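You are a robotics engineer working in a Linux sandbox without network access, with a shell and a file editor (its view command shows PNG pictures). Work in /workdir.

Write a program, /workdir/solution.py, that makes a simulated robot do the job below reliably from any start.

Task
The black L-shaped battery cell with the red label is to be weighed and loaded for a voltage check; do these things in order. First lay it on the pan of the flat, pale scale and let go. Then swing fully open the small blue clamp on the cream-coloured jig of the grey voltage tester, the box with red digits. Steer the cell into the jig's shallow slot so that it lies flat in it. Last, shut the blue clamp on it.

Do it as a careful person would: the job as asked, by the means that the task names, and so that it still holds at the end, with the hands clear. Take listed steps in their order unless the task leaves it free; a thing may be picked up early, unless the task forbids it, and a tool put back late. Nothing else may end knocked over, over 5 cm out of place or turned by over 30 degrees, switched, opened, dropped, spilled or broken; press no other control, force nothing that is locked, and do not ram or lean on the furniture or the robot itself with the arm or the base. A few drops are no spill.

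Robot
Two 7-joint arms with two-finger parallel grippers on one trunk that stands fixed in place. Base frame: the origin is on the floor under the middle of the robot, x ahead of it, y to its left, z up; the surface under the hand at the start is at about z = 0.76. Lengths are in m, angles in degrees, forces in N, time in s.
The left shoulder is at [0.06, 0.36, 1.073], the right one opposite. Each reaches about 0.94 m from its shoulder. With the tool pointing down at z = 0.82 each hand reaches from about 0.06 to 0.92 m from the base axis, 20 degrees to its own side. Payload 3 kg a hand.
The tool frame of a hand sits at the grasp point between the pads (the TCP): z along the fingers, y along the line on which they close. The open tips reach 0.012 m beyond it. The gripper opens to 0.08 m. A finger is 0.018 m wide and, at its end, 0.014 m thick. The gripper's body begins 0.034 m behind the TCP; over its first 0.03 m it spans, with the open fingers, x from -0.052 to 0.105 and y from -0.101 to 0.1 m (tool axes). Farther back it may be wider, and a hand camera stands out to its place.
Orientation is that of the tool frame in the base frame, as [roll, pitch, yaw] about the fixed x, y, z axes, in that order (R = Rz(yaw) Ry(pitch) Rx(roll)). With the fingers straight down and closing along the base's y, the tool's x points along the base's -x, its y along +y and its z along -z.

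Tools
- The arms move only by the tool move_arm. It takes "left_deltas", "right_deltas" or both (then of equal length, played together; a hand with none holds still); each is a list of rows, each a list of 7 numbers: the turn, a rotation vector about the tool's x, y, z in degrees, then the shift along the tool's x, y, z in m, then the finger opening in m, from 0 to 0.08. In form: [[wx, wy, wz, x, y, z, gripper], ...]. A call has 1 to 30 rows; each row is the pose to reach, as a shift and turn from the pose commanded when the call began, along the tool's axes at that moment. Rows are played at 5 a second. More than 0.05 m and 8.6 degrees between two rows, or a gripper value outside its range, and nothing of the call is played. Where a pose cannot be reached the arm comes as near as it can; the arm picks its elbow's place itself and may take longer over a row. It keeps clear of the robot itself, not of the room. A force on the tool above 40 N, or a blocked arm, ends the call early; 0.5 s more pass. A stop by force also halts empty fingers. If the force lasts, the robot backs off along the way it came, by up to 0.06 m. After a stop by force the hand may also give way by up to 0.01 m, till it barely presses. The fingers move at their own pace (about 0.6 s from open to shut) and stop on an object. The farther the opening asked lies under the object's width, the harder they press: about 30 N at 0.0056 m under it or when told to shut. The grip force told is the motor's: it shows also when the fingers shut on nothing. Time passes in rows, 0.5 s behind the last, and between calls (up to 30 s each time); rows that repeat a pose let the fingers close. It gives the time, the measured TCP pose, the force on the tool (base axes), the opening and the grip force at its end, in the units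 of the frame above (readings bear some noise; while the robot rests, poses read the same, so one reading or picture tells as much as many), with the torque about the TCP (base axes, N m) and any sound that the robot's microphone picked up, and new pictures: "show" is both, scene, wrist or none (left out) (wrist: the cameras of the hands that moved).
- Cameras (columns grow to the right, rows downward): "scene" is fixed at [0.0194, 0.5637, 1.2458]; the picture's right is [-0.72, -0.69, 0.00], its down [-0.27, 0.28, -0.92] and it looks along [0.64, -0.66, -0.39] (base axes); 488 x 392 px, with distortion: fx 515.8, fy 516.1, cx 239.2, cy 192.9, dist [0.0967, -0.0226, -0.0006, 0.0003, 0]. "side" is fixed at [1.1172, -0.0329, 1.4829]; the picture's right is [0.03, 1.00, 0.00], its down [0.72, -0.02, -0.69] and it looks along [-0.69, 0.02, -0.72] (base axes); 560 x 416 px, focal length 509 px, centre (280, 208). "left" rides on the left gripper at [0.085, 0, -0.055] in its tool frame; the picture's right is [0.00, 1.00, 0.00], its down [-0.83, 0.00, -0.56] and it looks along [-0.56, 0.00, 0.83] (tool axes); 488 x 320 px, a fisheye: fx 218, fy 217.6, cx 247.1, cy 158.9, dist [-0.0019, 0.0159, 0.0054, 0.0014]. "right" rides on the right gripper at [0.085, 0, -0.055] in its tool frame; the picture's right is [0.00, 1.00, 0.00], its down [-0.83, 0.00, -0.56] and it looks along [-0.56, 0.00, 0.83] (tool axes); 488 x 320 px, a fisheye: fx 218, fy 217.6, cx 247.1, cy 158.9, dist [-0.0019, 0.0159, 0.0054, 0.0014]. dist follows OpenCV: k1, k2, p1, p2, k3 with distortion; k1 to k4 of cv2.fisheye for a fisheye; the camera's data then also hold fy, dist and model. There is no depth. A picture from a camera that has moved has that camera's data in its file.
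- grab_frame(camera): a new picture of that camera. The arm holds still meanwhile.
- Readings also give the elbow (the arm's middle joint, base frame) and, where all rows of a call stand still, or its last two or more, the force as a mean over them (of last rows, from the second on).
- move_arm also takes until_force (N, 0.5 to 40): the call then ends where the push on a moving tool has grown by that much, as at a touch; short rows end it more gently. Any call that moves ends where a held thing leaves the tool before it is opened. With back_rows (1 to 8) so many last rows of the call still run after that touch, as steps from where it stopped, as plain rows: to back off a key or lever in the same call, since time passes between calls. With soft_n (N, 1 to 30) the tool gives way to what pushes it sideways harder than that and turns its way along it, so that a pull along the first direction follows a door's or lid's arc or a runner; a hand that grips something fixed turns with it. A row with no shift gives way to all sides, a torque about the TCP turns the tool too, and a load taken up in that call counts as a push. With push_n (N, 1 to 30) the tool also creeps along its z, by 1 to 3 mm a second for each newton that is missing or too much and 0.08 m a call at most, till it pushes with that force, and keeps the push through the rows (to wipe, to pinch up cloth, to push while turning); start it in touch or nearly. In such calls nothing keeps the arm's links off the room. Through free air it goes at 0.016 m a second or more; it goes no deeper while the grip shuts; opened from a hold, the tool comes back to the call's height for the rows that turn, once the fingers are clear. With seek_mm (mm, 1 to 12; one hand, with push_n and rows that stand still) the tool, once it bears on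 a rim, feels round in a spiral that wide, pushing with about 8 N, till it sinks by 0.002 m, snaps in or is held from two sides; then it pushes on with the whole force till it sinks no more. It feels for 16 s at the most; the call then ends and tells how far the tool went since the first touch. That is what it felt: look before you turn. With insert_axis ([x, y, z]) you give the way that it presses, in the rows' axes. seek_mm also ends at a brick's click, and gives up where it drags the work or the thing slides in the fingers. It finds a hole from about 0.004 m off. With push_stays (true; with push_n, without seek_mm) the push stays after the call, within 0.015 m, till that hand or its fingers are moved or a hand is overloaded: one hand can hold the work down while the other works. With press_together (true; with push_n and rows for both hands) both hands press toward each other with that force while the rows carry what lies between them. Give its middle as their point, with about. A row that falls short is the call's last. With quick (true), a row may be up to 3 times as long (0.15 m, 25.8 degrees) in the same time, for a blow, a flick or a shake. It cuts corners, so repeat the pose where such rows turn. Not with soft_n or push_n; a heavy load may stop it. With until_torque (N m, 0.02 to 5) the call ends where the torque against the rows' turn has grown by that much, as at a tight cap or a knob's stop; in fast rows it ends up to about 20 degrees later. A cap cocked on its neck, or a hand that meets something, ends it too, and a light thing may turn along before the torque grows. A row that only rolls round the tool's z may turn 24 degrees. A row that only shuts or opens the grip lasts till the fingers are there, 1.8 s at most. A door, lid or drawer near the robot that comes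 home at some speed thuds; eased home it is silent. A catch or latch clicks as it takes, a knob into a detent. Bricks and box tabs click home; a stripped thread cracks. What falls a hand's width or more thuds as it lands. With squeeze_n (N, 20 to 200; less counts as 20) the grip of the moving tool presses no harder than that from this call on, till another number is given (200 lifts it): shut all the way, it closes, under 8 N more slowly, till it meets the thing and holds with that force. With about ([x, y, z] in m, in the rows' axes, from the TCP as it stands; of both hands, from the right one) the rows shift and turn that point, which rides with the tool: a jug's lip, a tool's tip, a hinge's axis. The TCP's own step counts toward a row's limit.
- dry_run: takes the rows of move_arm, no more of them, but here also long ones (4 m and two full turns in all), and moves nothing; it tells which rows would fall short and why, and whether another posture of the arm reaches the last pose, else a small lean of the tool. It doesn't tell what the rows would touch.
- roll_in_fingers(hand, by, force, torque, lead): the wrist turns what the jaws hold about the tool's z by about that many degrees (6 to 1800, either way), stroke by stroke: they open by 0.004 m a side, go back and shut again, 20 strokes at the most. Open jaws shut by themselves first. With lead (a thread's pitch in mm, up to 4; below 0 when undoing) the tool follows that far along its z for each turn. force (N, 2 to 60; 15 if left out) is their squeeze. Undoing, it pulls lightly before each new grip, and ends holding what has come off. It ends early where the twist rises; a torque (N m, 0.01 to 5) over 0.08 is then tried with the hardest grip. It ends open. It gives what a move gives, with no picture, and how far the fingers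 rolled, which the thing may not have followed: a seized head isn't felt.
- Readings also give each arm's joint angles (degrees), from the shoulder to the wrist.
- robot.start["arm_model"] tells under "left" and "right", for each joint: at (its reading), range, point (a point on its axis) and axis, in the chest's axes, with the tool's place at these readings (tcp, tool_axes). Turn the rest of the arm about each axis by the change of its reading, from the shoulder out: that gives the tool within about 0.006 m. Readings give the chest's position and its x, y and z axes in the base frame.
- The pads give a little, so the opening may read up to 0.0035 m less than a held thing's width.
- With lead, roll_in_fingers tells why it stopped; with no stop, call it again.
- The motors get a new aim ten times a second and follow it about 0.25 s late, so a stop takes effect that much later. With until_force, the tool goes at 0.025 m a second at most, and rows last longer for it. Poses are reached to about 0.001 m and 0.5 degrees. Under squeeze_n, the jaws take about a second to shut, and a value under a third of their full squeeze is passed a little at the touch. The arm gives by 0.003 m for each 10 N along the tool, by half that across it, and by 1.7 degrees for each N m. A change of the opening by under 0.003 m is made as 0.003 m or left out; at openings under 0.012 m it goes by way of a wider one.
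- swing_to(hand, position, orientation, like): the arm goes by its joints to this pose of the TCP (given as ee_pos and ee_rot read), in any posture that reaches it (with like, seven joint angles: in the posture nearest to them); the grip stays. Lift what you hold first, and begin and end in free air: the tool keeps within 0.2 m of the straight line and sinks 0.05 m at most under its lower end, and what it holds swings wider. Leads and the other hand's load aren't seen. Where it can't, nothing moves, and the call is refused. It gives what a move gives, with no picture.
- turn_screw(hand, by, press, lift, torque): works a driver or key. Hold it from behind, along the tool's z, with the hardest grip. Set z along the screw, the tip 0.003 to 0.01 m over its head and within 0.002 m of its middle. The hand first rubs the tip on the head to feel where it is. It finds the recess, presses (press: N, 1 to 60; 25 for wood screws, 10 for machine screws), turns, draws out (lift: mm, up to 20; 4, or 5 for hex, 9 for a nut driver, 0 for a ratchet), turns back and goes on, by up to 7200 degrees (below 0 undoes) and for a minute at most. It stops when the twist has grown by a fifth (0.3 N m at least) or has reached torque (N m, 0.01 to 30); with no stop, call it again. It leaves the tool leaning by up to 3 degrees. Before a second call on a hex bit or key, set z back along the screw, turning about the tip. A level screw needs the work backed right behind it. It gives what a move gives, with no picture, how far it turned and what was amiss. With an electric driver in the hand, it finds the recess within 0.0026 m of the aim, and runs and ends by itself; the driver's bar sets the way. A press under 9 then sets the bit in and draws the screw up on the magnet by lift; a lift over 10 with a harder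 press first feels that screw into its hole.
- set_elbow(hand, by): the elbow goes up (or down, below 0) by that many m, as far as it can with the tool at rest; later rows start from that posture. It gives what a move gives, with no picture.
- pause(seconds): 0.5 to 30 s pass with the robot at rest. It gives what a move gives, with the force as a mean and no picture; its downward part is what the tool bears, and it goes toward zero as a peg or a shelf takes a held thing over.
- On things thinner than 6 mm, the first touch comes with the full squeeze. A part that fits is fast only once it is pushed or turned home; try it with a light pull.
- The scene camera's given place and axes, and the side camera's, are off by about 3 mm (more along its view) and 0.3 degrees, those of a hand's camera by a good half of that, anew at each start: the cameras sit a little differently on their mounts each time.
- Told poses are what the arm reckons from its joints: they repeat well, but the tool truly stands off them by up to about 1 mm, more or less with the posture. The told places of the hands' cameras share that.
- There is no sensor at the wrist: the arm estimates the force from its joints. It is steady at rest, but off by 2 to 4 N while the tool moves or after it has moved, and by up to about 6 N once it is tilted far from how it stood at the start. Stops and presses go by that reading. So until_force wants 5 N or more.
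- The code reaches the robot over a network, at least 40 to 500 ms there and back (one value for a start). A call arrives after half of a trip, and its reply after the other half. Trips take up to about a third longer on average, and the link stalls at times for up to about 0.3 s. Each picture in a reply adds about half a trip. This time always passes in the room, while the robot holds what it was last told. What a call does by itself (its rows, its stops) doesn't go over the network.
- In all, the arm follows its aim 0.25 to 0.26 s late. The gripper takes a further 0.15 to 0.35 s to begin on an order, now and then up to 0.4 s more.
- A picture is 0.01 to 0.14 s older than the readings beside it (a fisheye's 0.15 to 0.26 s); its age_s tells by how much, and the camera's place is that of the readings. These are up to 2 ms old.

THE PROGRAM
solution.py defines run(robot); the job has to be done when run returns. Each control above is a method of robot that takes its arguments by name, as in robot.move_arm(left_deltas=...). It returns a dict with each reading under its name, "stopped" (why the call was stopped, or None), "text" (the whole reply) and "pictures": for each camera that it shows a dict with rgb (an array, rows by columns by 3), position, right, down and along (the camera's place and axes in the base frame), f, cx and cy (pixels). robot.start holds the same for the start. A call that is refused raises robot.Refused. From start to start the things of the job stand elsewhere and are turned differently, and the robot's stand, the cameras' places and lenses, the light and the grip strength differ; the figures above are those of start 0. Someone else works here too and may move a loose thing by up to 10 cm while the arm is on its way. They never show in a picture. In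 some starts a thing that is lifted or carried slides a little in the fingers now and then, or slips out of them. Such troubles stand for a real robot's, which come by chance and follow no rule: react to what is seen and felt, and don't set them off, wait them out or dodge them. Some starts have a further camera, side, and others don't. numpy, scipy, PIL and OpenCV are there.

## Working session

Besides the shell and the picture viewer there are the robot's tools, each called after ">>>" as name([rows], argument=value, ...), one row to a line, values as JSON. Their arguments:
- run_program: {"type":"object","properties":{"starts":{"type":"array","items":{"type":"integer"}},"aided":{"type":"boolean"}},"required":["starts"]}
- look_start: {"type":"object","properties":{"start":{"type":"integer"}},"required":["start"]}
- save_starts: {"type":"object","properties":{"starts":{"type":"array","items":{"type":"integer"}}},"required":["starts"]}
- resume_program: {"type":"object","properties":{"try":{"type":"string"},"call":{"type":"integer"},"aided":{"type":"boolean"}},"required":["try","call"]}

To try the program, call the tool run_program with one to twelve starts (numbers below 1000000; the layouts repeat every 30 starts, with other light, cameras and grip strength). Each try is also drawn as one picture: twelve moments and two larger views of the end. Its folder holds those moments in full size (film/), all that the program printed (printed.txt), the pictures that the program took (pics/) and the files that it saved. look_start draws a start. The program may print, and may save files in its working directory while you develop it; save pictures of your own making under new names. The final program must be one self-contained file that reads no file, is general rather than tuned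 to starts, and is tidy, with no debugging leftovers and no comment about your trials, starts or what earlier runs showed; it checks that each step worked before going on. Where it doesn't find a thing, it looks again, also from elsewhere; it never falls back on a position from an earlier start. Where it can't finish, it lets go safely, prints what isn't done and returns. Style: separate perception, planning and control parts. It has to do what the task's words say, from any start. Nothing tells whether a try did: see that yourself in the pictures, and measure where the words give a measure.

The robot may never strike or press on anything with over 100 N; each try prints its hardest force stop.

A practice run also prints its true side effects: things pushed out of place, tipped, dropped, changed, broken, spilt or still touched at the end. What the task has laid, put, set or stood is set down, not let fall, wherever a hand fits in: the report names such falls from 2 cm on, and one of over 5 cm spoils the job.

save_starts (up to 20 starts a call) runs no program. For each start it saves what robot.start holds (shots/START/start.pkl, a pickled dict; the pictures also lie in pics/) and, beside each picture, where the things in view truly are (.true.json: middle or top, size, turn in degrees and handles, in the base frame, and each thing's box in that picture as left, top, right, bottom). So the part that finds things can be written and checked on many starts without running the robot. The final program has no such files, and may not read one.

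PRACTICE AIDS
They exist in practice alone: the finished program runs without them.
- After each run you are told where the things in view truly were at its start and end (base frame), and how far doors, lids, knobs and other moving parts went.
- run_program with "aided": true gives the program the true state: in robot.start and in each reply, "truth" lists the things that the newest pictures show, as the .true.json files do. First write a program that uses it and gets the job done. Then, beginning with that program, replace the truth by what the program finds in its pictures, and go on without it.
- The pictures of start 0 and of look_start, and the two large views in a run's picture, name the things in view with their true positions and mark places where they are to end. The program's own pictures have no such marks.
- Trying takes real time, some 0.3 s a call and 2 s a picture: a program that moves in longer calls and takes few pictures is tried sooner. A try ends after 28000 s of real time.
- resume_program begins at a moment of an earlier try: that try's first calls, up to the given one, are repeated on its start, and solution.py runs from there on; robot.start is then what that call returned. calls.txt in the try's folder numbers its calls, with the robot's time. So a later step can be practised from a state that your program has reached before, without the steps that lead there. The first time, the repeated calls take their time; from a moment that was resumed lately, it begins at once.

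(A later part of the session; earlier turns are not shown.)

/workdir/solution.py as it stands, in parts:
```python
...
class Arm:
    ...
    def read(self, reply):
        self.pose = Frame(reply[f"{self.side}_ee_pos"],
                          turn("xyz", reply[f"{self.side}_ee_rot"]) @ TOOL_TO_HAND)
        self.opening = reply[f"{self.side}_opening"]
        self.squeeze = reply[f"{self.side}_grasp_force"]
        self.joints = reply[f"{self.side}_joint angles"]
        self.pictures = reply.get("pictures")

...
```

View /workdir/dev/ends.png

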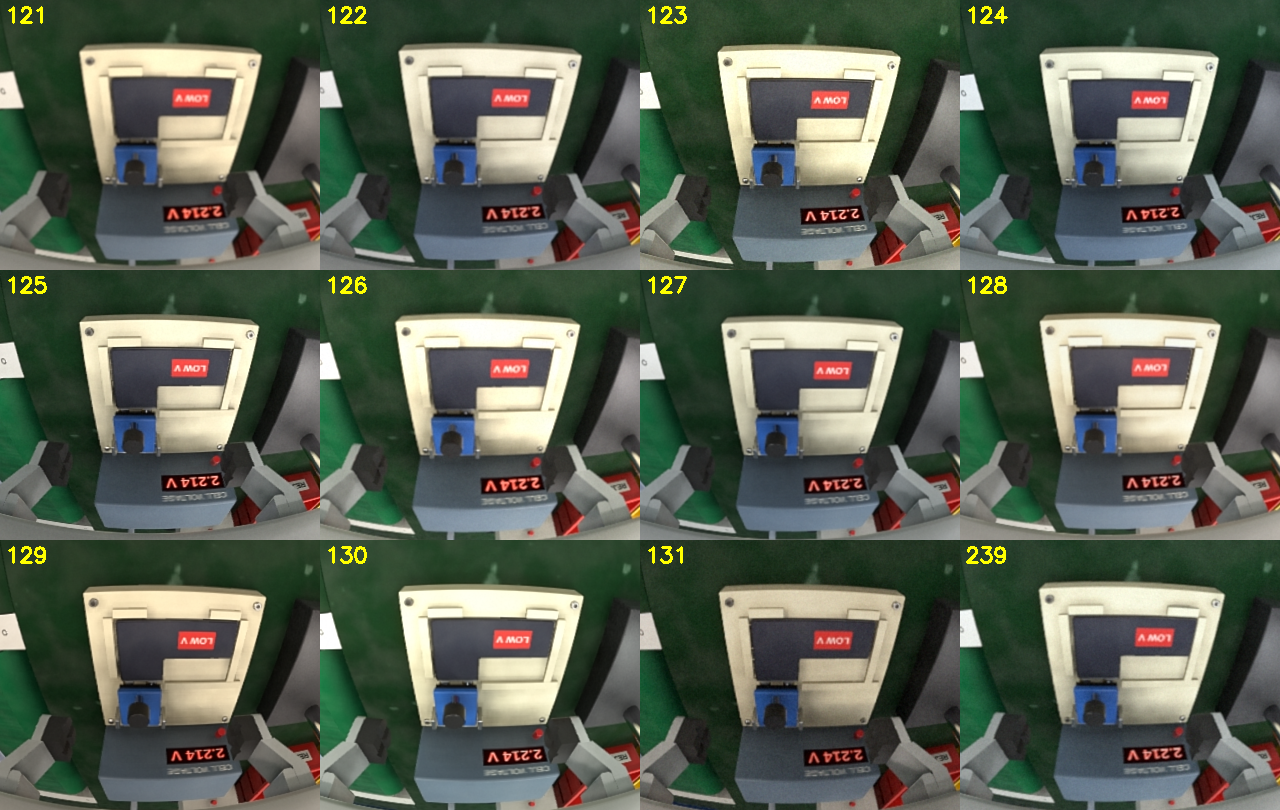

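View /workdir/dev/refinds.png

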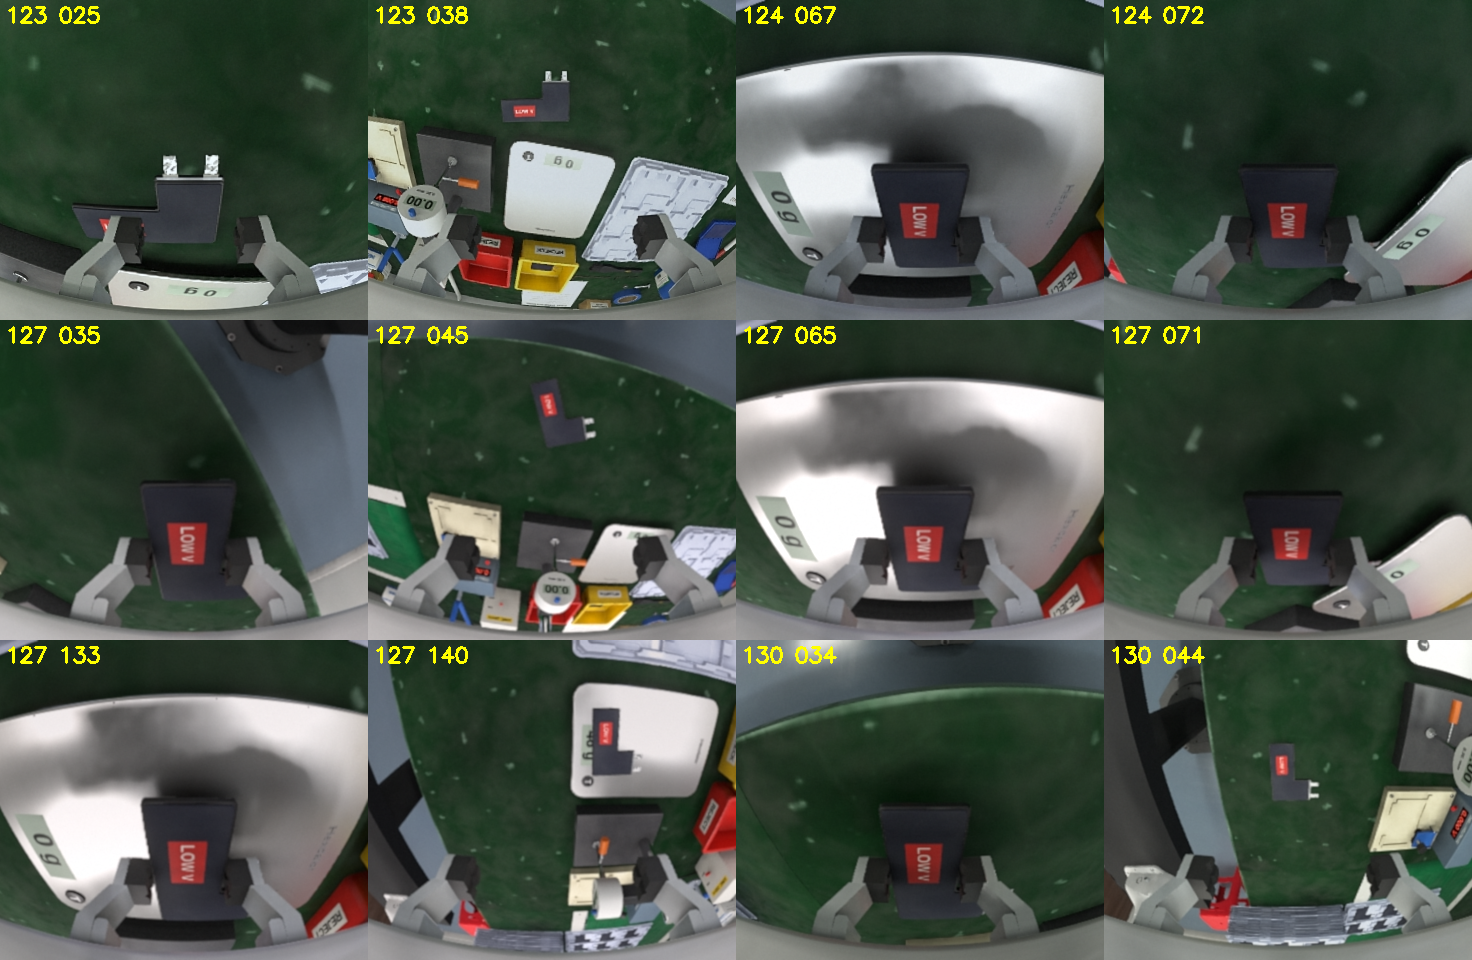

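```bash
cd /workdir && md5sum solution.py dev/final_candidate_2.py && python3 -c "import ast,sys; ast.parse(open('solution.py').read()); print('parses')" && wc -l solution.py && grep -nE "open\(|truth|pickle|np\.load|imread|imwrite|\.save\(" solution.py | head
```

```text
7872f9a3e86fc816aca06ff3675f67ac  solution.py
7872f9a3e86fc816aca06ff3675f67ac  dev/final_candidate_2.py
parses
1193 solution.py
```

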